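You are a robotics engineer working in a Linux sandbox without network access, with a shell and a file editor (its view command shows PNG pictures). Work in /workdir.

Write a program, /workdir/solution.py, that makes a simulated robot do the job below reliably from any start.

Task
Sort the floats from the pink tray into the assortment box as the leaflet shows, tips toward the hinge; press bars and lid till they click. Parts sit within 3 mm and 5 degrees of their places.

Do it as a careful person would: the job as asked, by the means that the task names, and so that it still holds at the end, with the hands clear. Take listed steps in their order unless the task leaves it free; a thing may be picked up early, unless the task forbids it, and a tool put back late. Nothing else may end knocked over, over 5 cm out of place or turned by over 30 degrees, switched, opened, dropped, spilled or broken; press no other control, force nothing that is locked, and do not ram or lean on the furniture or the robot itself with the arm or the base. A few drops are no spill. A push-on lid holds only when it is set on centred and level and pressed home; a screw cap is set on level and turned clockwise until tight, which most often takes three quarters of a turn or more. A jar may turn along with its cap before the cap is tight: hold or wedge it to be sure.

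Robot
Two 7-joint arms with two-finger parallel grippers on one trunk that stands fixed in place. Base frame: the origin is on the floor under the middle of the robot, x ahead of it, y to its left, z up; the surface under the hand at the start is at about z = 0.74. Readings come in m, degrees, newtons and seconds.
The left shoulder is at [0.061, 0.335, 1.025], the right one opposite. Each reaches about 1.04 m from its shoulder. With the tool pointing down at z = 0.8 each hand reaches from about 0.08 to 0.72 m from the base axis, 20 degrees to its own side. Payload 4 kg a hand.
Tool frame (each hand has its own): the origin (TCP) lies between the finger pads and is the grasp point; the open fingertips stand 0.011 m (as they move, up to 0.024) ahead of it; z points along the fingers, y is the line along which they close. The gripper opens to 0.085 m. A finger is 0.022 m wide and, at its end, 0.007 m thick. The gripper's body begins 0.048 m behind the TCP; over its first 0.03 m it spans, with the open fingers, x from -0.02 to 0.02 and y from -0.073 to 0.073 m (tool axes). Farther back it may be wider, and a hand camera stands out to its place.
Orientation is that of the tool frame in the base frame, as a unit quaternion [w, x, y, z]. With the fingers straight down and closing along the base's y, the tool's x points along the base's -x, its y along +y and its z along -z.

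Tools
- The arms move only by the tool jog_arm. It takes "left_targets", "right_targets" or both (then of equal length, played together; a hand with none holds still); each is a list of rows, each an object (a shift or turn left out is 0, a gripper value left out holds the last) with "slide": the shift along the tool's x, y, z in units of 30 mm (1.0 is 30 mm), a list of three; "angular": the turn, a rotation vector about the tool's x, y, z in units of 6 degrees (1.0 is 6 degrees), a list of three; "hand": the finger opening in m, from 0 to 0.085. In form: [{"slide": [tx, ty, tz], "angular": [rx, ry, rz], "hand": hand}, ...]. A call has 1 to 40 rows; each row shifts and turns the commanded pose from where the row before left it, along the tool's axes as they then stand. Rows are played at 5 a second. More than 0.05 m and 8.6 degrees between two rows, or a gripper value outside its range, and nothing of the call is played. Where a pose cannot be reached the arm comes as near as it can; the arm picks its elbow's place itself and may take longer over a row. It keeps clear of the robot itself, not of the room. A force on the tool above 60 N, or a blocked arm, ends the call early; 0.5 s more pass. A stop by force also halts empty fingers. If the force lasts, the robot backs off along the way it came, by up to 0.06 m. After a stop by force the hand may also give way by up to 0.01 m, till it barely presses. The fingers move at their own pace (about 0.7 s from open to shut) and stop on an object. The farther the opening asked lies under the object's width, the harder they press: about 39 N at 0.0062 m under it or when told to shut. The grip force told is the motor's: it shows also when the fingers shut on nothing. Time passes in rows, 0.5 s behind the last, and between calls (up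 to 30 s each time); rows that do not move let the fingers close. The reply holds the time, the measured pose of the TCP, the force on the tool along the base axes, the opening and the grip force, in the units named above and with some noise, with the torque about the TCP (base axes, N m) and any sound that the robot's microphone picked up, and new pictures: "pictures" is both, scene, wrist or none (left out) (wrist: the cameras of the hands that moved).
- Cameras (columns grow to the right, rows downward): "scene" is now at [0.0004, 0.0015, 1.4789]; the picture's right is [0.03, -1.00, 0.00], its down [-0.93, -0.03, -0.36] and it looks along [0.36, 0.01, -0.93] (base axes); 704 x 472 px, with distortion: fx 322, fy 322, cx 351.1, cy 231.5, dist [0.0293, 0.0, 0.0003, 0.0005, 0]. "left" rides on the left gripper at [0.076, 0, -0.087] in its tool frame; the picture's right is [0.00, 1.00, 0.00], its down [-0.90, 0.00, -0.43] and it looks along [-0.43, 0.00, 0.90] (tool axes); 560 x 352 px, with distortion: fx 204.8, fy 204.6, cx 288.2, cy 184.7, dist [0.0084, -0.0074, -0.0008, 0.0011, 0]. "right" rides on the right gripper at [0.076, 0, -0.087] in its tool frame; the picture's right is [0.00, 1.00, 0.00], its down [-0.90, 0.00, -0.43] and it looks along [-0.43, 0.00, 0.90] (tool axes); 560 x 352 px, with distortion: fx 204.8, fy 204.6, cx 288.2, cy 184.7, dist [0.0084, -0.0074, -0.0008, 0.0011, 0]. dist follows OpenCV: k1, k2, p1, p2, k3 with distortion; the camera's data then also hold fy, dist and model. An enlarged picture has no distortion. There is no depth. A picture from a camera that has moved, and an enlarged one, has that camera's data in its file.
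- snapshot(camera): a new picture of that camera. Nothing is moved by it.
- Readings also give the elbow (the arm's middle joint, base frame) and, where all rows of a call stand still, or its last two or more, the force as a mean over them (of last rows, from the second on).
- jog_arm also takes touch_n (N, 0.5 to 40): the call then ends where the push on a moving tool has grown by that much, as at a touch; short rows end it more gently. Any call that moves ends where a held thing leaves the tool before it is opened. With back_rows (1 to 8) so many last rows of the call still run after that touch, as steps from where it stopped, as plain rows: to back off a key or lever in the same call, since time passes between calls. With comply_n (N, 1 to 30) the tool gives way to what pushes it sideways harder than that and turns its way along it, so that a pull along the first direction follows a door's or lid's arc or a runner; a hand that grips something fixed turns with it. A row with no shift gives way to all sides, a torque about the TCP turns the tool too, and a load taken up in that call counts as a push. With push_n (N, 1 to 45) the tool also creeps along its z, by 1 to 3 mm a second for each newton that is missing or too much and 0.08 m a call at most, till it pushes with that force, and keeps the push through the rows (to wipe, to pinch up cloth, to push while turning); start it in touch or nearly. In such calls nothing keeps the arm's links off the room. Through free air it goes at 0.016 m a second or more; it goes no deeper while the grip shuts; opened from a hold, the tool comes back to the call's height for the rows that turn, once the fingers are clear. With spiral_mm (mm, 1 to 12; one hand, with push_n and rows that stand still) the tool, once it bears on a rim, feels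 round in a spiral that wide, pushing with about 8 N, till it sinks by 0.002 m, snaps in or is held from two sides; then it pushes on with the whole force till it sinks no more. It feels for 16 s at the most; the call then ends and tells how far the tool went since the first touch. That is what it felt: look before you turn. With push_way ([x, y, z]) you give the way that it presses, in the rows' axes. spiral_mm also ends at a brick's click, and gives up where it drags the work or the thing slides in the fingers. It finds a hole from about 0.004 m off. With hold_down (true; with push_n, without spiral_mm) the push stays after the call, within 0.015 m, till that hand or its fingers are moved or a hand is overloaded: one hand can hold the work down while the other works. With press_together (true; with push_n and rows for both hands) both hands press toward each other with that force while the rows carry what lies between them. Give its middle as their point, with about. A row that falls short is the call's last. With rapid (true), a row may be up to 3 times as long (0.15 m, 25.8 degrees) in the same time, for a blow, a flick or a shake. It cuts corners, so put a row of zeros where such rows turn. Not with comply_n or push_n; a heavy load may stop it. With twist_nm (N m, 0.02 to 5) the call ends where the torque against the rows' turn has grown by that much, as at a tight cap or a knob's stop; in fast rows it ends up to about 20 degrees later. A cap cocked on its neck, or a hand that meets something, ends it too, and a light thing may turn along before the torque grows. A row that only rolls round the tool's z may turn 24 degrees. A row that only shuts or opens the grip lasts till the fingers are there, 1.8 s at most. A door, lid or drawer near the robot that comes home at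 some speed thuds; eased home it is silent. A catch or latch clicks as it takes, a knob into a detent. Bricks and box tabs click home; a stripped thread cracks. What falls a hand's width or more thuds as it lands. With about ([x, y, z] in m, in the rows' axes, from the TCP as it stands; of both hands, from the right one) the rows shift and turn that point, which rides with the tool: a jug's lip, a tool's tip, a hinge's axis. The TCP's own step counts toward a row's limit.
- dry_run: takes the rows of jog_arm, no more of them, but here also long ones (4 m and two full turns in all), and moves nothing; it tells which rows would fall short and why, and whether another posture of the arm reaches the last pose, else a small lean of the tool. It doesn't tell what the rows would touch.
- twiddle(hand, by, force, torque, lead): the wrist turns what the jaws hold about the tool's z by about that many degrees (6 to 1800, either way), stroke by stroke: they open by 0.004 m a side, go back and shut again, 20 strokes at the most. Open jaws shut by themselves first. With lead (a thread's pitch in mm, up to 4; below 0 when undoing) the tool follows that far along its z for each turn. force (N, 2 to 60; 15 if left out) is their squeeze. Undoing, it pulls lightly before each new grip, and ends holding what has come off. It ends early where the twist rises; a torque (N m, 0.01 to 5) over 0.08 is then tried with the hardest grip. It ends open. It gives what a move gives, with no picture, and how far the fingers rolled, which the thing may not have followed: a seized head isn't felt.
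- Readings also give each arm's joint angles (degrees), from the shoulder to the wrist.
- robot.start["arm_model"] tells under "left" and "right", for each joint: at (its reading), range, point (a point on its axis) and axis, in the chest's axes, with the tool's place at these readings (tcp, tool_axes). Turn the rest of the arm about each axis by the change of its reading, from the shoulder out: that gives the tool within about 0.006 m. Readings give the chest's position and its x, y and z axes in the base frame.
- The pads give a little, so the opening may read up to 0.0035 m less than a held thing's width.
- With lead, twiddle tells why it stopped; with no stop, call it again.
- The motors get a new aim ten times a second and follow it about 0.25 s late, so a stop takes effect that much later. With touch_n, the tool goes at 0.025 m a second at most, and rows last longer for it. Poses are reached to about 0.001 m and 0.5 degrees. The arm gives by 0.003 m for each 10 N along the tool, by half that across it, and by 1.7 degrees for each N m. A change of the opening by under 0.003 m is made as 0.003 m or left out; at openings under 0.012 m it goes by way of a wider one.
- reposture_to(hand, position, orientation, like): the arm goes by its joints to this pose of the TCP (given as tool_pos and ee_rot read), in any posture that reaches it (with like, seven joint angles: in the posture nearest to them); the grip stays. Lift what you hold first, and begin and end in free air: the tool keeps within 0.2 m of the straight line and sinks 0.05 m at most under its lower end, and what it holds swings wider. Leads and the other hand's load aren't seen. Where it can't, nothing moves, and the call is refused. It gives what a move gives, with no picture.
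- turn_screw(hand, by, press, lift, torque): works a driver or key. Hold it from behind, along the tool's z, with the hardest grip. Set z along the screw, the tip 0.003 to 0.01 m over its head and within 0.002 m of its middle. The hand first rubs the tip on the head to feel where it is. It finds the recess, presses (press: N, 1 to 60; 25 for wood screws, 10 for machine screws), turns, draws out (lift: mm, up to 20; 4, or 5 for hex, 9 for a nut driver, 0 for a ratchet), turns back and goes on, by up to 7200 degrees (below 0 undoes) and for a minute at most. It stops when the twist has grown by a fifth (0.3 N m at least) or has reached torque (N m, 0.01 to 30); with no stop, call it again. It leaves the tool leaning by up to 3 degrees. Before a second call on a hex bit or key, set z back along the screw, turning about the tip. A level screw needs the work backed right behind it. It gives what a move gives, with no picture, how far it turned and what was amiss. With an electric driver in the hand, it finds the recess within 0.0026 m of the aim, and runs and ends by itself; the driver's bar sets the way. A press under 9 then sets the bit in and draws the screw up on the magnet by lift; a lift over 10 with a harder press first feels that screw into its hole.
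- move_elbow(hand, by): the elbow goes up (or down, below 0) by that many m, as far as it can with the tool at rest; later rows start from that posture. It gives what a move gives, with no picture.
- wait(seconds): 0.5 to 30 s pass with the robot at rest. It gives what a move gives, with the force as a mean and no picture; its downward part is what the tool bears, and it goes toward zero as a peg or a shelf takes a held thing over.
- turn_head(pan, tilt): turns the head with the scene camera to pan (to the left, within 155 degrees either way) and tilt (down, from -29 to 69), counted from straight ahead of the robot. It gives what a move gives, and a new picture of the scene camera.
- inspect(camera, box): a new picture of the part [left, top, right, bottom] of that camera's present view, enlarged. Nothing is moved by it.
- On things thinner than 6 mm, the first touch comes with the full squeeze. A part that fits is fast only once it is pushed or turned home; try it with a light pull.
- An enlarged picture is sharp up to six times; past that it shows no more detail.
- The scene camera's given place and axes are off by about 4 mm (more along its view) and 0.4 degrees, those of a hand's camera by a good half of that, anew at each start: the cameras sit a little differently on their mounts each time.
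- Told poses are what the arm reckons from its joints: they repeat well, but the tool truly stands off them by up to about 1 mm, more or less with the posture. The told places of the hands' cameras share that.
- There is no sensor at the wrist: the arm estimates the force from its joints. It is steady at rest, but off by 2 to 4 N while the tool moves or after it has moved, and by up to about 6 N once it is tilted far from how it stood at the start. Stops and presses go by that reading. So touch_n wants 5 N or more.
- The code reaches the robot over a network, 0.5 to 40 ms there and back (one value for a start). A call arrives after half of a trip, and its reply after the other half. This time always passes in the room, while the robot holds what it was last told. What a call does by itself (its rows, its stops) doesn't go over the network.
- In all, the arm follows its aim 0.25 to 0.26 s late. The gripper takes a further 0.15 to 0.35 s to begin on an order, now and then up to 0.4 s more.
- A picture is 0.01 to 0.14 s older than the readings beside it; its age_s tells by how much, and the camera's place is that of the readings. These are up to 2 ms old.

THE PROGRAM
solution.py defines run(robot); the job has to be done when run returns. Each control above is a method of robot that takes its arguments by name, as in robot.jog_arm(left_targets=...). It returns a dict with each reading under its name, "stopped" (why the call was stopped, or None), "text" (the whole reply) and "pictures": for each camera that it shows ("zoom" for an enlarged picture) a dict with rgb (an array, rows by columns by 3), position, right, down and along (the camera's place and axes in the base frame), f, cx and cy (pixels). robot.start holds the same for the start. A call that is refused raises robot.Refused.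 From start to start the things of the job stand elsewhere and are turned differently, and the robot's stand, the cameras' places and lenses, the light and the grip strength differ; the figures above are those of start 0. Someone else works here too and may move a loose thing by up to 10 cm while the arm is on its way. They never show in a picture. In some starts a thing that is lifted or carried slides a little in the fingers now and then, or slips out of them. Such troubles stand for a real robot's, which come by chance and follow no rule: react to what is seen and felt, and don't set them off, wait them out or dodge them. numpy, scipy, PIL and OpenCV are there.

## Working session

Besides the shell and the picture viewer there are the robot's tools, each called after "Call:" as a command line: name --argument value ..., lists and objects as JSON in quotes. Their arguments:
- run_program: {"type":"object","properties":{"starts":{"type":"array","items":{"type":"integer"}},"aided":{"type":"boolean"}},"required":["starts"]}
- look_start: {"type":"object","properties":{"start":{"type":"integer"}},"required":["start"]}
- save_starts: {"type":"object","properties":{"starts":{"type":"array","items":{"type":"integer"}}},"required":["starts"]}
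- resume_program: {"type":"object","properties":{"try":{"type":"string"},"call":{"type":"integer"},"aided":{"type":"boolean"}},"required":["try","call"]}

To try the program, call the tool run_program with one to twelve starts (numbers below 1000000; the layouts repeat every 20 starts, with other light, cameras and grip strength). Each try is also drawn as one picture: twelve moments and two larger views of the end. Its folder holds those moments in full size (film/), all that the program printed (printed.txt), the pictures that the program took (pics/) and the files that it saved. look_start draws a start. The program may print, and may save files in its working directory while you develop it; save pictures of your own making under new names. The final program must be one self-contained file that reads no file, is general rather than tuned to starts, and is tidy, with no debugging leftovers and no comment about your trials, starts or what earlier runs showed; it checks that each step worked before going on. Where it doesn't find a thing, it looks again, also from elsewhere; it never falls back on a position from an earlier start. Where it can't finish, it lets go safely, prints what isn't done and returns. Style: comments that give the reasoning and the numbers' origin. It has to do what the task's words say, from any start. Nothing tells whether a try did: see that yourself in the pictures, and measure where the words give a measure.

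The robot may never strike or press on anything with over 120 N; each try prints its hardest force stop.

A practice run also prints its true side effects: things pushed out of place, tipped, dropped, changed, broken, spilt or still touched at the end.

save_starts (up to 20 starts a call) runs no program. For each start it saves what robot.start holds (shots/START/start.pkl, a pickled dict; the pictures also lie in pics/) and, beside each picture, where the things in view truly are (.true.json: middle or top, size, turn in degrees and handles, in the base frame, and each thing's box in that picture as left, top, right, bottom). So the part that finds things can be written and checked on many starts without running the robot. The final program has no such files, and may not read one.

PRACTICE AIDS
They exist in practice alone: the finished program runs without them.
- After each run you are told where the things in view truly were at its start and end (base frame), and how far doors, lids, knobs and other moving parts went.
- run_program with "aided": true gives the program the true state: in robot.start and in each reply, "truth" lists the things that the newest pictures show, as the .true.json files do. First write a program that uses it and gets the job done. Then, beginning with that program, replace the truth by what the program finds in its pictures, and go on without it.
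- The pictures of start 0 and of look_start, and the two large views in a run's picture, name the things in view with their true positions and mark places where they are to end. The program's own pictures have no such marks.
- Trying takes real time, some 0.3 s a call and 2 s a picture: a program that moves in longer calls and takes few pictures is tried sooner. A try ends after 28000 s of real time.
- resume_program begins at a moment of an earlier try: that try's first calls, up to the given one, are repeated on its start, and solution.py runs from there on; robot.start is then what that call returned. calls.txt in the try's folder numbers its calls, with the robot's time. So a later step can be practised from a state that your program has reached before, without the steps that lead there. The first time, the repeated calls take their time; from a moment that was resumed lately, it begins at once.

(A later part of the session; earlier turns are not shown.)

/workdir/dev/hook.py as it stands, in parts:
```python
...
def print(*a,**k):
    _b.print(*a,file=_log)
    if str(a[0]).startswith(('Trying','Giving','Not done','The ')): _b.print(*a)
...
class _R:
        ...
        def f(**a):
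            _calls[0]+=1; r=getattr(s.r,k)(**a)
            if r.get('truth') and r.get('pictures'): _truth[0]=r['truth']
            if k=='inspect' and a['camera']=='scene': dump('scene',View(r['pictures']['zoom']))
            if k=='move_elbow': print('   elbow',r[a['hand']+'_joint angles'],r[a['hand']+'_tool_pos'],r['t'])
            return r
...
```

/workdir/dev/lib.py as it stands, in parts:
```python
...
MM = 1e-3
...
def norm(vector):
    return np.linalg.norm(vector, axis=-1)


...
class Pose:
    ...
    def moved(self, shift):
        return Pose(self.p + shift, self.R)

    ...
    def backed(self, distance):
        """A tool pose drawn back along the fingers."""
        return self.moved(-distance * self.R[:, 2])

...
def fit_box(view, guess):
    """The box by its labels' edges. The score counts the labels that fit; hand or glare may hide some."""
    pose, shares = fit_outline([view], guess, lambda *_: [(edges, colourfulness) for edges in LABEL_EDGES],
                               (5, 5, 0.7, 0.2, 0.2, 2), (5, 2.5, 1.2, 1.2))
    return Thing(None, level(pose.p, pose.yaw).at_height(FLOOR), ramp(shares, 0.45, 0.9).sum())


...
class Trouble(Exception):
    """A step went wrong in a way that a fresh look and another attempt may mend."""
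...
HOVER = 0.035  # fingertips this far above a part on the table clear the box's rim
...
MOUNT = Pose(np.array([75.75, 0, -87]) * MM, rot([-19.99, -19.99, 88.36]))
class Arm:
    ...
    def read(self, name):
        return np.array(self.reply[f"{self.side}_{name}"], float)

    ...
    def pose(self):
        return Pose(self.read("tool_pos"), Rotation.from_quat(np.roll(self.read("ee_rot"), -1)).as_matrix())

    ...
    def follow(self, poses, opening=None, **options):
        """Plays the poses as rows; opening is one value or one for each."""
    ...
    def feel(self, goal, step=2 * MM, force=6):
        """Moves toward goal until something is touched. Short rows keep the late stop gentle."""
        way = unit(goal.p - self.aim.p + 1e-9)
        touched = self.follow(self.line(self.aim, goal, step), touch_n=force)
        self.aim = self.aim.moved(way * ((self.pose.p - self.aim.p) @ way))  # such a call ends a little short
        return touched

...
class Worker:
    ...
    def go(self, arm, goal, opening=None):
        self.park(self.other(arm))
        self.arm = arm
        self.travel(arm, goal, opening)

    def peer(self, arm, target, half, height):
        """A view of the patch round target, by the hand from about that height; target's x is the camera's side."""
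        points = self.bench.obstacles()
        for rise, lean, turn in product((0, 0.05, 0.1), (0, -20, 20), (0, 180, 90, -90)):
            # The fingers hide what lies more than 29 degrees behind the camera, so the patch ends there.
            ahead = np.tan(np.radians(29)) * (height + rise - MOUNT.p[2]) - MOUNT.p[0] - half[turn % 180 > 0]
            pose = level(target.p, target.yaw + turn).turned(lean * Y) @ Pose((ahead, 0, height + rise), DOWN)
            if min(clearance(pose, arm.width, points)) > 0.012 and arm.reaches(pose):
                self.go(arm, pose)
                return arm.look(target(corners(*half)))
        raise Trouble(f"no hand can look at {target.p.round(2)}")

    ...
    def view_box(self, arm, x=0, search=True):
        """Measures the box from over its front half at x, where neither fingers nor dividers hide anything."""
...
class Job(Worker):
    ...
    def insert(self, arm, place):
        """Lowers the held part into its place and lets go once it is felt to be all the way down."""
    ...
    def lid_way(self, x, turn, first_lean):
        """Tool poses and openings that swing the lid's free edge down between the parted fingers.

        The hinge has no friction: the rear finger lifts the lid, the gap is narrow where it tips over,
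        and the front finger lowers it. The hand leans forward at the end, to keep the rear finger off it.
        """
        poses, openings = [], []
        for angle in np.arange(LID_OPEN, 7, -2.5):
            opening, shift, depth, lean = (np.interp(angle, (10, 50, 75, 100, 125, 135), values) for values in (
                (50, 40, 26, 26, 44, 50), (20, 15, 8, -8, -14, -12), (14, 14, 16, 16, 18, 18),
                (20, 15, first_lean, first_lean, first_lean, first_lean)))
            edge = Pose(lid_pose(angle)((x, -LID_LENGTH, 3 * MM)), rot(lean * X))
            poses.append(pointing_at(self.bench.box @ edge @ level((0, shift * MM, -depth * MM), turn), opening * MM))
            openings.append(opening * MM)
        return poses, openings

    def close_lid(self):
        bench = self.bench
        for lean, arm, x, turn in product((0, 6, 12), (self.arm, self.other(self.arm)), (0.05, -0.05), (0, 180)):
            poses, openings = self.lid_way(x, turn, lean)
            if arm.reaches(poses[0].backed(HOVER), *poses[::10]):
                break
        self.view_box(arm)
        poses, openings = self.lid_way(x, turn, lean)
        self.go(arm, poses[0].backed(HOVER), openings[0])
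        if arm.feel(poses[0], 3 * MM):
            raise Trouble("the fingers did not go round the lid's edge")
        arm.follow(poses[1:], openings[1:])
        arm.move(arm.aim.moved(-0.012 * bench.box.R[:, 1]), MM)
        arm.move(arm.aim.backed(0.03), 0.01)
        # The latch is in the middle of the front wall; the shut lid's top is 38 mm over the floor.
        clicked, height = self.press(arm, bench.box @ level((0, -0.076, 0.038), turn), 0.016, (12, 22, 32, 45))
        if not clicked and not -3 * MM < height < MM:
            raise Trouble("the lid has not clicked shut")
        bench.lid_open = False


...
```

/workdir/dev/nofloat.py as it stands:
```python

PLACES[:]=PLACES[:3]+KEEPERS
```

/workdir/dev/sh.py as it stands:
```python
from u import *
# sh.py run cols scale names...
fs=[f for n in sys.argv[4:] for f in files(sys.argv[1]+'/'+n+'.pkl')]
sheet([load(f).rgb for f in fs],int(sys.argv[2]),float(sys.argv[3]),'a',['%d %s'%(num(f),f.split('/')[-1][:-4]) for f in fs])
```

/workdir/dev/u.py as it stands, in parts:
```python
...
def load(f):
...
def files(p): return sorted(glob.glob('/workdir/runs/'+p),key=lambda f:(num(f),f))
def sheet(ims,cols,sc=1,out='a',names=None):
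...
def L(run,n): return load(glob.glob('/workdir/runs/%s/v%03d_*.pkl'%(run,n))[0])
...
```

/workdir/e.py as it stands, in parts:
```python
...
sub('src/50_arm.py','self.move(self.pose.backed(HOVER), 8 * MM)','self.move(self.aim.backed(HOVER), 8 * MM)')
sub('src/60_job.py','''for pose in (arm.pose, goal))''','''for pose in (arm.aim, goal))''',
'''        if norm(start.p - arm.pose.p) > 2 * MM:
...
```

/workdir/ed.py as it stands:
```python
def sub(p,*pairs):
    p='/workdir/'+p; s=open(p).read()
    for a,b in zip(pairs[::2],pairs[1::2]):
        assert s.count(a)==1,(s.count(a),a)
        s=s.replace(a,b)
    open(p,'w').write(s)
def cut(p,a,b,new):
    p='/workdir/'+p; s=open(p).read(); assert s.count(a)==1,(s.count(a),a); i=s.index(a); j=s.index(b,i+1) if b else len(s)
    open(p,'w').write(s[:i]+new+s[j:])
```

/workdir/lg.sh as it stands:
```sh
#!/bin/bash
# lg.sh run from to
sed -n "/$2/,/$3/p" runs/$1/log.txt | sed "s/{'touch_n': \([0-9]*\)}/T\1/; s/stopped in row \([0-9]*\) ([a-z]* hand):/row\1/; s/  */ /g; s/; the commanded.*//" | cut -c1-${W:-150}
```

```bash
cd /workdir && cat > sm.py <<'EOF'
import sys,re,glob,numpy as np
# one line per run: per step calls / touches / box shift seen
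for r in sorted(glob.glob('runs/'+sys.argv[1]+'*')):
    t=open(r+'/log.txt').read(); out=[]; last=None; parts=re.split(r'^(?===)',t,flags=re.M)
    for p in parts[1:]:
        h=p.split('\n')[0].split(); n=h[2] if h[1]=='install' else h[1][:3]
        ins=p.split('- insert')[-1] if '- insert' in p else ''
        k=len(re.findall(r'\): touch',ins)); s=n+(':t%d'%k if k>(2 if 'press' in p else 1) else '')
        for m in re.finditer(r'fit_box box \((\S+) (\S+) \S+\|\S+ \S+ (\S+)\) (\S+)',p):
            b=np.array(m.groups(),float)
            if b[3]<1.5: continue
            if last is not None and (np.hypot(*(b-last)[:2])>2.2 or abs(b-last)[2]>.7): s+='[box%.0fmm,%.1f]'%(np.hypot(*(b-last)[:2]),(b-last)[2])
            last=b
        for w,c in (('put_back','P'),('hand_over','H'),('draw_tray','D'),('_scene','s'),('left the tool','DROP'),('Trying','!')):
            if w in p: s+=c
        for m in re.finditer(r'change \((.*?)\|(.*?)\)',p):
            a=np.array((m.group(1)+' '+m.group(2)).split(),float)
            if abs(a[0])>1.5 or abs(a[4])>2: s+='{slid %.1f p%.1f}'%(a[0],a[4])
        out.append(s)
    print(r[5:],' '.join(out))
EOF
python3 sm.py 022; python3 sm.py 019_start0; ./lg.sh 022_start23 '== close_lid' '== return' | cut -c1-130; cd dev;  python3 sh.py 022_start30 3 0.6 'v004*' 'v017*' 'v021*'
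```

```text
022_start11 0 1 2 3 4[box2mm,0.0] 5 6H clo ret
022_start15 0 1 2D 3[box2mm,0.0] 4:t4 5 6 clos! clos retD
022_start22 0 1 2D 3 4 5 6 clo retD
022_start23 0 1 2D 3[box3mm,-0.1] 4 5[box2mm,0.0] 6 clo! clo[box16mm,-1.3] ret
022_start30 0 1:t3 2! 2! 2! 2! 2! 2! 2! 2!
022_start7 0 1 2 3 4 5 6P 6[box2mm,0.2] clo ret
019_start0 0:t3 1:t4 2D 3 4 5 6 7 8 9 10 11 12 13 14 15[box2mm,0.2] 16 17 clo retD
== close_lid #224 real 523
 jog#225 r 4 t389 [448.4 101.5 873. ] y-177 w0.0 g33 F [-1.5 -1. 1.4] j [ 36 47 -23 122] 
 view v042_view_box
 fit_box box (398.4 98.5 742.8|0.0 0.0 -86.3) 2.00 err [ 1.4 0.5 -14.2] -0
 jog#227 r 2 t390 [448.1 101.2 912.2] y-177 w0.0 g32 F [-2.8 -0.5 -0.6] j [ 36 45 -24 123] 
 jog#228 r 38 t398 [607. 61.5 937.3] y-87 w49.6 g0 F [-2. 0.8 0.2] j [ 43 59 32 -113] 
 jog#229 r 12 T6 t401 [607.3 61.4 902.6] y-87 w49.6 g0 F [-2.4 -0.5 1.9] j [ 44 59 32 -112] 
 jog#230 r 40 t410 [361.4 46.5 891.4] y-87 w45.3 g0 F [-2.7 0.1 1. ] j [ 89 32 43 -130] 
 jog#231 r 11 t413 [332.7 44.1 813.8] y-87 w51.2 g0 F [-2.8 -0.5 3.4] j [ 92 39 39 -133] 
 jog#232 r 12 t416 [320.9 43.9 813.6] y-87 w51.2 g0 F [-1.5 0.4 0.4] j [ 94 39 40 -134] 
 jog#233 r 4 t418 [310.7 43.3 841.5] y-87 w51.2 g0 F [-2.2 -0.1 0.2] j [ 99 35 44 -136] 
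 elbow [88.5, 32.0, 28.3, 115.1, 6.6, 26.5, -157.6] [0.3107, 0.0433, 0.8415] 419.3
 jog#235 r 5 t421 [323.1 94.1 835.3] y-87 w0.0 g32 F [-1. -1.2 1.4] j [ 64 39 10 -137] 
 jog#236 r 18 T6 t425 [323.2 94.2 798.9] y-87 w0.0 g32 F [-1.4 -1.8 1.6] j [ 64 42 10 -136] 
 jog#237 r 6 t427 [322.9 94.4 829.4] y-87 w0.0 g32 F [-1.9 -0.5 -1.1] j [ 64 39 10 -137] 
 press False -5.9
Trying again: the lid has not clicked shut.
== close_lid #237 real 563
 jog#238 r 39 t435 [448.7 102.3 873.3] y-176 w0.0 g32 F [-2.4 -1.5 1. ] j [ 23 57 -56 106] 
 view v043_view_box
 fit_box box (397.2 102.2 742.8|0.0 0.0 -87.5) 0.00 err [ 16.2 1.2 -14.2] 1
 fit_box box (382.7 101.0 742.8|0.0 0.0 -87.6) 2.22 err [ 1.7 0. -14.2] 0
 fit_box box (385.3 122.5 742.8|-0.0 -0.0 -90.4) 0.00 err [ 4.3 21.5 -14.2] -2
 fit_box box (383.7 77.6 742.8|0.0 0.0 -87.6) 0.00 err [ 2.7 -23.4 -14.2] 0
 elbow [44.8, 45.4, -6.0, 70.8, 4.8, 63.8, 132.2] [0.4488, 0.1023, 0.8737] 437.8
 jog#241 r 2 t439 [448.8 102.1 932. ] y-177 w0.0 g32 F [-1.6 -0.3 -0.6] j [ 44 42 -7 132] 
 jog#242 r 39 t447 [591.6 60. 935.7] y-87 w49.9 g0 F [-3.1 0.3 -0.5] j [ 49 58 47 -109] 
 jog#243 r 12 T6 t450 [591.7 60.1 901.6] y-87 w49.9 g0 F [-0.8 0.2 1.5] j [ 50 60 48 -107] 
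 jog#244 r 40 t458 [345.5 49.7 891. ] y-87 w43.7 g0 F [-2. 0.6 2.8] j [ 101 37 60 -118] 
 jog#245 r 11 t461 [316.2 48.5 813.4] y-87 w49.6 g0 F [-2.9 0.3 3.1] j [ 97 40 43 -131] 
 jog#246 r 13 t464 [304.3 47.8 813.2] y-87 w49.6 g0 F [-1.4 0.4 1. ] j [ 98 39 42 -136] 
 jog#247 r 4 t466 [293.8 48.1 841.8] y-88 w49.6 g0 F [-1.7 -1.1 0.5] j [ 103 36 46 -138] 
 elbow [83.9, 30.8, 17.8, 114.7, 19.9, 29.1, -173.5] [0.2938, 0.0478, 0.8411] 467.8
 jog#249 r 5 t469 [306.7 98.5 834.7] y-88 w0.0 g32 F [-2. -0.6 0.6] j [ 59 38 -1 -148] 
 jog#250 r 18 T6 t473 [306.9 98.7 812.3] y-88 w0.0 g32 F [-1.2 0.3 3.5] j [ 59 40 0 -148] row14 touch 
 jog#251 r 6 {'push_n': 12} t474 [306.9 98.7 810.1] y-88 w0.0 g30 F [-2.6 -2.7 12.9] j [ 59 40 0 -148] 
 jog#252 r 6 {'push_n': 22} t476 [306.6 99.1 804.7] y-88 w0.0 g30 F [-4.6 -5.1 23.1] j [ 59 41 0 -148] click
 jog#253 r 6 t478 [306.8 98.8 825.1] y-88 w0.0 g32 F [-1.3 0.7 -0.7] j [ 59 39 0 -147] 
 jog#254 r 2 t479 [306.8 98.5 834.7] y-88 w0.0 g32 F [-1.2 0.4 0. ] j [ 59 38 0 -147] 
 press True -0.1
== return_tray #254 real 635
```

View /workdir/pics/a.png

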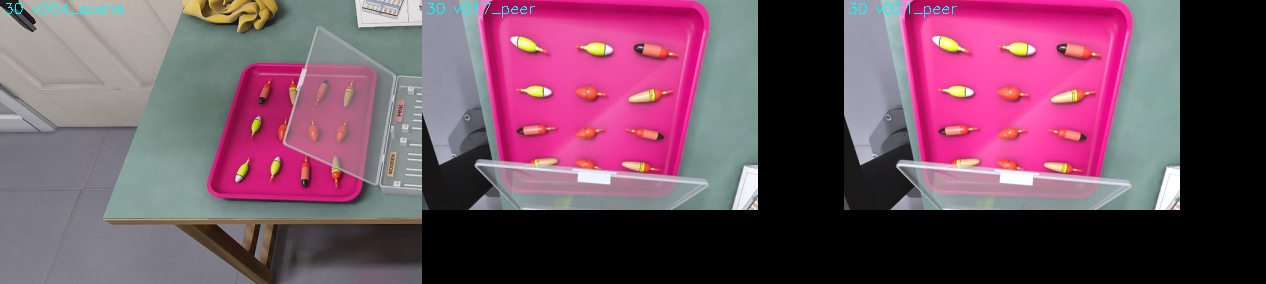

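```bash
cd /workdir && grep -m12 "tray\b\|jog.* l " runs/022_start30/log.txt | cut -c1-110; grep -A6 "== close_lid" runs/022_start15/log.txt | cut -c1-110 | head -8; cd dev; python3 - <<'EOF'
from u import *
fs=[('022_start23',42),('022_start23',43)]
t=open('/workdir/runs/022_start15/log.txt').read(); n=int(re.search(r'== close_lid.*?view v(\d+)',t,flags=re.S).group(1)); fs.append(('022_start15',n))
ims=[cv2.resize(L(*f).rgb,(560,352)) for f in fs]
fl=sorted(glob.glob('/workdir/runs/022_start23/film/*.png')); print([f.split('/')[-1] for f in fl])
ims+=[cv2.resize(cv2.imread(f)[...,::-1],(560,352)) for f in fl[-3:]]
sheet(ims,3,0.8)
EOF
```

```text
   jog#2 l 40  t10 [ 404.6  546.1 1059.8] y-113 w85.3 g0 F [-0.1 -1.5  0.1] j [-53  15 -28 137]  
   jog#3 l 3  t11 [ 400.3  550.2 1061.2] y-120 w85.3 g0 F [ 0.5 -1.6 -1.2] j [-55  15 -29 145]  
  tray (476.0 193.0 755.0|0.0 0.0 0.0)
  tray (476.4 264.6 755.0|0.0 0.0 -1.9)
  tray None
 - clear_tray #73 real 162
   jog#77 l 31  t147 [ 475.8  217.2 1012.1] y90 w85.3 g0 F [-0.9 -1.6 -1.1] j [   8   19   -9 -107]  
   jog#78 l 2  t148 [ 475.8  217.2 1012.4] y90 w85.3 g0 F [-0.7 -1.6 -1.1] j [   8   18   -9 -107]  
   jog#79 l 2  t148 [ 475.7  216.2 1010.3] y90 w85.3 g0 F [-0.7 -1.9 -0.6] j [   8   19   -9 -107]  
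  tray (476.5 309.3 755.0|0.0 0.0 -2.3)
   jog#81 l 4  t150 [ 476.5  260.8 1010.2] y90 w85.3 g0 F [ 0.1 -3.1  0.9] j [   3   17   -7 -101]  
  tray (474.8 267.9 755.0|0.0 0.0 -2.3)
== close_lid #271 real 667
   jog#272 r 33  t487 [ 395.2 -548.  1060.1] y120 w0.0 g36 F [-1.6 -0.1 -0.8] j [-42  13 -11 150]  
   jog#273 r 2  t488 [ 400.2 -550.1 1060. ] y119 w0.0 g36 F [-1.  -0.7 -0.6] j [-41  14 -11 150]  
   jog#274 l 17  t492 [556.6  41.3 874. ] y-107 w18.9 g0 F [ 1.8 -0.2 -0.7] j [ 23  45 -13  69]  
   jog#275 l 2  t493 [556.6  41.4 874.3] y-107 w18.9 g0 F [ 1.8 -0.4 -0.7] j [ 22  45 -13  69]  
   jog#276 l 2  t494 [555.   41.5 872.3] y-107 w18.9 g0 F [ 0.1 -0.5  0.6] j [ 23  45 -13  69]  
  view v050_view_box
--
['00_0s.png', '01_28s.png', '02_58s.png', '03_84s.png', '04_109s.png', '05_139s.png', '06_168s.png', '07_210s.png', '08_261s.png', '09_330s.png', '10_410s.png', '11_503s.png']
```

View /workdir/pics/a.png

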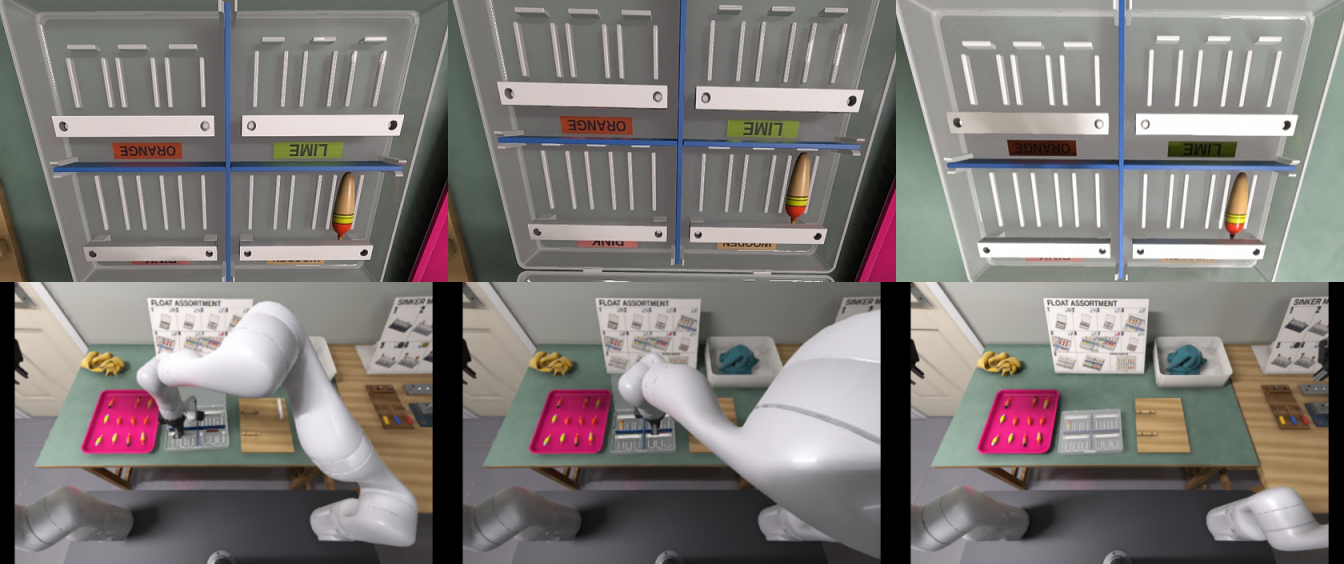

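```bash
cd /workdir && python3 - <<'EOF'
from ed import *
sub('src/60_job.py',
'''            # The fingers hide what lies more than 29 degrees behind the camera, so the patch ends there.
            ahead = np.tan(np.radians(29)) * (height + rise - MOUNT.p[2]) - MOUNT.p[0] - half[turn % 180 > 0]
''','''            # The picture ends 15 degrees ahead of the camera, and the fingers begin 29 degrees behind it.
            front, rear = np.tan(np.radians([15, 29])) * (height + rise - MOUNT.p[2]) - half[turn % 180 > 0]
            ahead = max(-front, rear) - MOUNT.p[0]
''',
'(20, 15, 8, -8, -14, -12), (14, 14, 16, 16, 18, 18)','(20, 15, 8, -8, -17, -20), (14, 14, 16, 16, 23, 27)',
'''        and the front finger lowers it. The hand leans forward at the end, to keep the rear finger off it.
''','''        and the front finger lowers it. The lifting pad rises faster than the edge, as its friction would
        else jam the lid and drag the box. The hand leans forward at the end, to keep the rear finger off it.
''',
'''        self.go(arm, poses[0].backed(HOVER), openings[0])
        if arm.feel(poses[0], 3 * MM):
            raise Trouble("the fingers did not go round the lid's edge")
        arm.follow(poses[1:], openings[1:])
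''','''        astride = poses[0].moved(8 * MM * bench.box.R[:, 1])
        self.go(arm, astride.backed(0.045), openings[0])
        if arm.feel(astride, 3 * MM):
            raise Trouble("the fingers did not go round the lid's edge")
        arm.follow(poses, openings)
''','poses[0].backed(HOVER), *poses[::10]','poses[0].backed(0.05), *poses[::10]')
EOF
./mk.sh dev/hook.py dev/nofloat.py; cd dev; cat > b2.py <<'EOF'
from u import *
import lib
M=[lambda r:np.ptp(r,axis=-1)/22, lambda r:np.ptp(r,axis=-1)/14,lambda r:np.ptp(r,axis=-1)/np.sqrt(r.max(-1)+20)/1.3]
d=[]
for f in files('0[12][92]*/v*view_box.pkl')[::2]+files('022_start15/v05*view_box.pkl')+files('0[12][92]*/v*insert.pkl')[::3]:
    v=load(f); q=[q for q in v.truth or [] if 'box' in q['name']]
    if not q or norm((v.box.p-q[0]['centre'])[:2])>.005 or '/012' in f: continue
    r=[]
    for m in M:
        lib.colourfulness=m; b=fit_box(v,v.box); r+=[b.score,norm((b.pose.p-q[0]['centre'])[:2])/MM,fit_box(v,v.box.moved([.03,.02,0])).score]
    d.append(r)
    if min(r[::3])<(1.7 if 'view_box' in f else .9): print(f[14:],np.array(r))
d=np.array(d); print(len(d),d.mean(0),d.max(0))
EOF
python3 b2.py
```

```text
019_start15/v104_view_box.pkl [0.99 0.61 0.   1.19 0.62 0.   1.19 0.63 0.  ]
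019_start15/v108_view_box.pkl [1.46 0.77 0.   1.39 0.8  0.   1.11 0.52 0.  ]
022_start15/v041_view_box.pkl [2.46 1.68 0.   2.44 1.86 0.   1.21 1.84 0.  ]
022_start15/v049_view_box.pkl [1.42 0.97 0.   1.83 0.92 0.   1.58 0.86 0.  ]
022_start15/v051_view_box.pkl [1.31 1.5  0.   1.9  1.41 0.   1.14 1.94 0.  ]
022_start15/v058_view_box.pkl [1.17 1.69 0.   1.62 1.41 0.   1.07 1.83 0.  ]
022_start15/v060_view_box.pkl [1.44 1.34 0.   1.56 1.49 0.   1.07 1.68 0.  ]
022_start15/v065_view_box.pkl [1.69 0.86 0.   2.31 0.76 0.   1.21 0.72 0.  ]
022_start15/v067_view_box.pkl [1.65 1.73 0.   1.93 1.61 0.   1.28 2.14 0.  ]
022_start22/v041_view_box.pkl [2.   1.92 0.   2.   1.92 0.04 1.67 1.9  0.  ]
022_start22/v043_view_box.pkl [1.96 2.12 0.   2.44 1.74 0.   1.49 2.56 0.  ]
022_start15/v050_view_box.pkl [0.18 1.56 0.   0.29 1.52 0.   0.36 1.62 0.  ]
022_start15/v051_view_box.pkl [1.31 1.5  0.   1.9  1.41 0.   1.14 1.94 0.  ]
022_start15/v055_view_box.pkl [0.71 1.03 0.   0.78 1.03 0.   0.64 1.12 0.  ]
022_start15/v057_view_box.pkl [0.36 1.48 0.   0.29 1.47 0.   0.22 1.57 0.  ]
022_start15/v058_view_box.pkl [1.17 1.69 0.   1.62 1.41 0.   1.07 1.83 0.  ]
022_start15/v059_view_box.pkl [0.57 1.33 0.   0.64 1.35 0.   0.29 1.44 0.  ]
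019_start0/v085_insert.pkl [0.71 1.8  0.   0.71 1.8  0.   0.71 1.84 0.  ]
019_start7/v080_insert.pkl [0.78 1.92 0.   0.78 1.93 0.   0.71 1.93 0.  ]
022_start7/v023_insert.pkl [0.78 0.96 0.   0.78 0.96 0.   0.78 0.96 0.  ]
019_start11/v088_insert.pkl [0.64 1.73 0.   0.64 1.73 0.   0.88 1.4  0.  ]
019_start15/v087_insert.pkl [1.25 1.37 0.   1.25 1.36 0.   0.6  1.51 0.  ]
019_start15/v107_insert.pkl [0.36 2.91 0.   0.29 2.87 0.   0.04 2.99 0.  ]
022_start15/v044_insert.pkl [0.04 1.12 0.   0.08 1.08 0.   0.29 0.32 0.  ]
149 [2.53 1.1  0.   2.58 1.09 0.   2.3  1.09 0.  ] [4.   2.91 0.   4.   2.87 0.04 4.   2.99 0.  ]
```

```bash
cd /workdir && ls && wc -l src/*.py && cat mk.sh && cat src/10_geometry.py src/20_view.py src/30_fit.py src/35_colour.py
```

```text
__pycache__
dev
e.py
ed.py
lg.sh
lgn.sh
mk.sh
mont.py
old
pics
runs
shots
sm.py
solution.py
src
start0
   87 src/10_geometry.py
   48 src/20_view.py
  129 src/30_fit.py
   59 src/35_colour.py
  226 src/40_parts.py
   80 src/45_box.py
  230 src/50_arm.py
  136 src/55_grasp.py
  542 src/60_job.py
 1537 total
#!/bin/bash
# mk.sh [extra files]: build solution.py from src plus extras
cd /workdir; cat src/*.py > dev/lib.py; cat src/*.py "$@" > solution.py; python3 -m py_compile solution.py
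from collections import Counter, namedtuple
from contextlib import suppress
from functools import partial
from itertools import product

import cv2
import numpy as np
from scipy.ndimage import gaussian_filter1d
from scipy.spatial.transform import Rotation

MM = 1e-3
X, Y, Z = np.eye(3)
TABLE = 0.74


# ---------------------------------------------------------------- poses

def rot(vector):
    """Rotation matrix of a rotation vector in degrees."""
    return cv2.Rodrigues(np.radians(np.asarray(vector, float)))[0]


def rotvec(matrix):
    return Rotation.from_matrix(matrix).as_rotvec(degrees=True)


def wrap(angle, period=360):
    return (angle + period / 2) % period - period / 2


def heading(vector):
    return np.degrees(np.arctan2(vector[1], vector[0]))


def norm(vector):
    return np.linalg.norm(vector, axis=-1)


def unit(vector):
    return vector / norm(vector)[..., None]


class Pose:
    """A rigid transform. pose(points) maps points, a @ b chains two poses."""

    def __init__(self, p=(0, 0, 0), R=np.eye(3)):
        self.p, self.R = np.array(p, float), np.array(R, float)

    def __call__(self, points):
        return np.asarray(points) @ self.R.T + self.p

    def __matmul__(self, other):
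        return Pose(self(other.p), self.R @ other.R)

    def inv(self):
        return Pose(-self.R.T @ self.p, self.R.T)

    def moved(self, shift):
        return Pose(self.p + shift, self.R)

    def at_height(self, z):
        return self.moved((z - self.p[2]) * Z)

    def turned(self, vector):
        """Turned about its own axes by a rotation vector in degrees."""
        return Pose(self.p, self.R @ rot(vector))

    def unrolled(self):
        """Turned about its x until its y is level."""
        across = unit(np.cross(Z, self.R[:, 0]))
        return Pose(self.p, np.c_[self.R[:, 0], across, np.cross(self.R[:, 0], across)])

    def backed(self, distance):
        """A tool pose drawn back along the fingers."""
        return self.moved(-distance * self.R[:, 2])

    @property
    def yaw(self):
        return heading(self.R[:, 0])


def level(p, yaw):
    return Pose(p, rot(yaw * Z))


# Fingers down, the tool's x (the camera's side) along the x of the parent frame.
DOWN = rot(180 * X)


# ---------------------------------------------------------------- pictures

class View:
    """A picture with the pose and lens of its camera."""

    def __init__(self, picture):
        u, _, v = np.linalg.svd(np.array([picture[k] for k in ("right", "down", "along")], float).T)
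        self.pose = Pose(picture["position"], u @ v)
        self.rgb = np.asarray(picture["rgb"], np.float32)
        self.focal = np.array([picture["f"], picture.get("fy", picture["f"])])
        self.centre = np.array([picture["cx"], picture["cy"]]) - 0.5  # told from a pixel's corner
        self.size = np.array(self.rgb.shape[1::-1])

    def project(self, points, pose=None):
        """Pixels of base-frame points. Only enlarged pictures are measured: they have no distortion."""
        q = (pose or self.pose).inv()(points)
        return q[..., :2] / np.maximum(q[..., 2:], MM) * self.focal + self.centre

    def shows(self, points):
        pixels = self.project(points)
        return ((pixels > 1) & (pixels < self.size - 2)).all(-1)

    def sample(self, points):
        """Colours where a grid of points appears; black outside the picture."""
        return self.at(self.project(points))

    def at(self, pixels):
        return cv2.remap(self.rgb, np.clip(pixels, -9, 9999).astype(np.float32), None, cv2.INTER_LINEAR)

    def window(self, points, pose):
        """The part of the picture that holds these points with the camera at pose."""
        pixels = self.project(points, pose)
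        low = np.clip(pixels.min(0) - 3, 0, self.size - 40)
        high = np.clip(pixels.max(0) + 3, low + 40, self.size)
        return [int(v) for v in (*low, *high)]


def corners(half_x, half_y, heights=(0,)):
    return np.array([(i * half_x, j * half_y, z) for z in heights for i, j in ((-1, -1), (1, -1), (1, 1), (-1, 1))])


def wall(outline, heights):
    """Points 4 mm apart round a closed outline, repeated at each of the heights above it."""
    ring = [np.linspace(a, b, int(norm(b - a) / (4 * MM)) + 1, endpoint=False)
            for a, b in zip(outline, np.roll(outline, -1, 0))]
    return np.concatenate([np.concatenate(ring) + z * Z for z in heights])


# ---------------------------------------------------------------- fitting outlines

class Outline:
    """Points along a thing's edges, in its own frame, with the edge's direction and the way out."""

    def __init__(self, points, along, outward):
        self.points, self.along, self.outward = (np.array(a, float) for a in (points, along, outward))

    def __add__(self, other):
        return Outline(np.r_[self.points, other.points], np.r_[self.along, other.along],
                       np.r_[self.outward, other.outward])

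    def __getitem__(self, chosen):
        return Outline(self.points[chosen], self.along[chosen], self.outward[chosen])

    def placed(self, pose):
        return Outline(pose(self.points), self.along @ pose.R.T, self.outward @ pose.R.T)


def segment(a, b, outward, spacing=2 * MM):
    """A straight edge; its last 1.5 mm at each end are left out, as corners are blurred."""
    a, b = np.array(a, float), np.array(b, float)
    along, count = unit(b - a), int(np.clip(norm(b - a) / spacing, 6, 24))
    trim = min(1.5 * MM, 0.3 * norm(b - a))
    return Outline(np.linspace(a + trim * along, b - trim * along, count), [along] * count, [outward] * count)


def joined(outlines):
    return sum(outlines[1:], outlines[0])


def rectangle(centre, half_x, half_y, spacing=2 * MM):
    c = centre + corners(half_x, half_y)
    return joined([segment(c[i], c[(i + 1) % 4], out, spacing) for i, out in enumerate((-Y, X, Y, -X))])


def hole(centre, radius):
    inward = np.array([rot(a * Z)[:, 0] for a in range(0, 360, 20)])
    return Outline(centre - radius * inward, np.cross(Z, inward), inward)


def find_edges(view, pose, outline, measure, reach):
    """Searches across each outline point, reach metres either way, for the steepest fall of measure.

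    Returns which points had one, their pixels and the picture directions searched.
    """
    edge = outline.placed(pose)
    pixels = view.project(edge.points)
    along = unit(view.project(edge.points + 0.1 * MM * edge.along) - pixels + 1e-9)
    across = along[:, ::-1] * (1, -1)
    across *= np.sign(((view.project(edge.points + 0.1 * MM * edge.outward) - pixels) * across).sum(1))[:, None]
    span = reach * view.focal[0] / norm(edge.points - view.pose.p) + 2
    offsets = np.linspace(-1, 1, 49) * span[:, None]
    probes = pixels[:, None] + offsets[..., None] * across[:, None]
    profile = measure(view.at(probes))
    fall = -gaussian_filter1d(profile, 1.5, axis=1, order=1, mode="nearest")
    rows, peak = np.arange(len(fall)), fall[:, 1:-1].argmax(1) + 1
    before, top, after = (fall[rows, peak + k] for k in (-1, 0, 1))
    shift = offsets[rows, peak] + span / 24 * np.clip((before - after) / (2 * (before + after) - 4 * top - 1e-9), -1, 1)
    found = pixels + shift[:, None] * across
    sides = measure(view.at(found[:, None] + np.array([-2.5, 2.5])[:, None] * across[:, None]))
    inside = ((probes > 0) & (probes < view.size - 1)).all((1, 2))
    return inside & (sides[:, 0] - sides[:, 1] > 1) & (peak > 1) & (peak < 47), found, across


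def nudged(pose, change):
    """pose shifted (mm) and turned (degrees) in its own axes."""
    return pose @ Pose(change[:3] * MM, rot(change[3:]))


def fit_outline(views, guess, outlines, spread, reaches):
    """Moves guess until the thing's edges lie on those in the views; returns it and each outline's share that do.

    outlines(eye, reach) gives (outline, measure) pairs for a camera at eye in the thing's frame. spread
    tells how far guess may be off (mm and degrees, in its own axes). Hidden edges drop out as outliers.
    """
    spread, change = np.array(spread, float), np.zeros(6)
    for reach in reaches:
        pose, matches = nudged(guess, change * spread), []
        for view in views:
            pairs = outlines(pose.inv()(view.pose.p), reach)
            found = [find_edges(view, pose, outline, measure, reach * MM) for outline, measure in pairs]
            good, pixels, across = map(np.concatenate, zip(*found))
            # Matches count in full up to a fifth of the reach, and always up to 0.4 pixels.
            scale = max(0.4, 0.2 * reach * MM * view.focal[0] / norm(pose.p - view.pose.p))
            points = np.concatenate([outline.points for outline, _ in pairs])
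            groups = np.concatenate([[k] * len(outline.points) for k, (outline, _) in enumerate(pairs)])
            matches.append((view, points, pixels, across * good[:, None] / scale, good, groups))

        def misses(trial):
            moved = nudged(guess, trial * spread)
            return np.concatenate([((v.project(moved(p)) - q) * n).sum(1) for v, p, q, n, *_ in matches])

        for leniency in (3, 2, 1.5, 1, 1, 1, 1):
            miss = misses(change)
            slope = np.array([(misses(change + 1e-3 * e) - miss) / 1e-3 for e in np.eye(6)])
            weighted = slope / (1 + (miss / leniency) ** 2) ** 1.5
            change -= np.linalg.solve(weighted @ slope.T + np.eye(6), weighted @ miss + change)
    good, groups = (np.concatenate([match[k] for match in matches]) for k in (-2, -1))
    shares = np.bincount(groups, good & (np.abs(misses(change)) < 2)) / np.bincount(groups)
    return nudged(guess, change * spread), shares


# Measures for find_edges, scaled so that a fall of 1 stands clear of the pictures' grain.
def colourfulness(rgb):
    return np.ptp(rgb, axis=-1) / 22


def brightness(rgb):
    return rgb.min(-1) / 14


def darkness(rgb):
    return -rgb.max(-1) / 25


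def blueness(rgb):
    return (rgb[..., 2] - rgb[..., :2].max(-1)) / (rgb.max(-1) + 25) / 0.12


def bright_blueness(rgb):
    return (rgb[..., 2] - rgb[..., 0]).clip(0) / 25


def sameness(rgb):
    """For a thing that may be brighter or darker than its ground: likeness to the innermost sample."""
    return -norm(rgb - rgb[:, :1]) / 16


# ---------------------------------------------------------------- finding things by colour

def ramp(value, zero, one):
    return np.clip((value - zero) / (one - zero), 0, 1)


def colours(rgb):
    """How well each pixel fits each named colour, 0 to 1. The bands are wide, as light and cast vary."""
    hue, strength, value = cv2.split(cv2.cvtColor(rgb / 255, cv2.COLOR_RGB2HSV))
    lit = ramp(strength * value, 0.03, 0.08)

    def band(middle, half, least):
        return ramp(np.abs(wrap(hue - middle)), half + 4, half - 4) * ramp(strength, least - 0.08, least + 0.08) * lit

    return {"red": band(6, 19, 0.3), "yellow": band(66, 21, 0.3), "tan": band(34, 22, 0.17),
            "blue": band(224, 16, 0.42), "magenta": band(328, 18, 0.45),
            "white": ramp(strength, 0.28, 0.16) * ramp(value, 0.45, 0.65),
            "black": ramp(value, 0.48, 0.32) * ramp(strength * value, 0.24, 0.14)}


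class Plan:
    """A view laid flat on a level plane round centre, with cells of the given size."""

    def __init__(self, view, centre, half, cell):
        self.cell, self.origin = cell, centre - (*half, 0)
        i, j = np.mgrid[:int(2 * half[0] / cell), :int(2 * half[1] / cell)]
        self.points = self.origin + np.stack([i, j, 0 * i], -1) * cell
        self.rgb = view.sample(self.points)
        self.maps = colours(self.rgb)

    def disc(self, diameter):
        return cv2.getStructuringElement(cv2.MORPH_ELLIPSE, (int(diameter / self.cell) | 1,) * 2)

    def contours(self, mask, least):
        """The outlines of the mask's patches that are at least so many cells round."""
        found = cv2.findContours(mask, cv2.RETR_EXTERNAL, cv2.CHAIN_APPROX_NONE)[0]
        return [self.points[c[:, 0, 1], c[:, 0, 0]] for c in found if len(c) >= least]

    def match(self, pattern, yaws, least, apart, most=8):
        """Level poses where a pattern of (x, y, map, weight) scores best; its first point must be in view."""
        xy, weights = np.array([p[:2] for p in pattern]), np.array([p[3] for p in pattern], float)
        weights /= weights[weights > 0].sum()
        pad = int(2 * norm(xy).max() / self.cell) + 2
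        maps = {name: np.pad(self.maps[name], pad) for name in {p[2] for p in pattern}}
        rows, columns = np.nonzero(maps[pattern[0][2]] > 0.4)
        scores = np.zeros((len(yaws), len(rows)), np.float32)
        for score, yaw in zip(scores, yaws):
            steps = np.rint((xy - xy[0]) @ rot(yaw * Z)[:2, :2].T / self.cell).astype(int)
            for (i, j), point, weight in zip(steps, pattern, weights):
                score += weight * maps[point[2]][rows + i, columns + j]
        best, found = scores.max(0), []
        while len(found) < most and best.max(initial=0) > least:
            k = best.argmax()
            anchor = level(self.points[rows[k] - pad, columns[k] - pad], yaws[scores[:, k].argmax()])
            found.append(anchor @ Pose((*-xy[0], 0)))
            best[np.hypot(rows - rows[k], columns - columns[k]) * self.cell < apart] = 0
        return found
```

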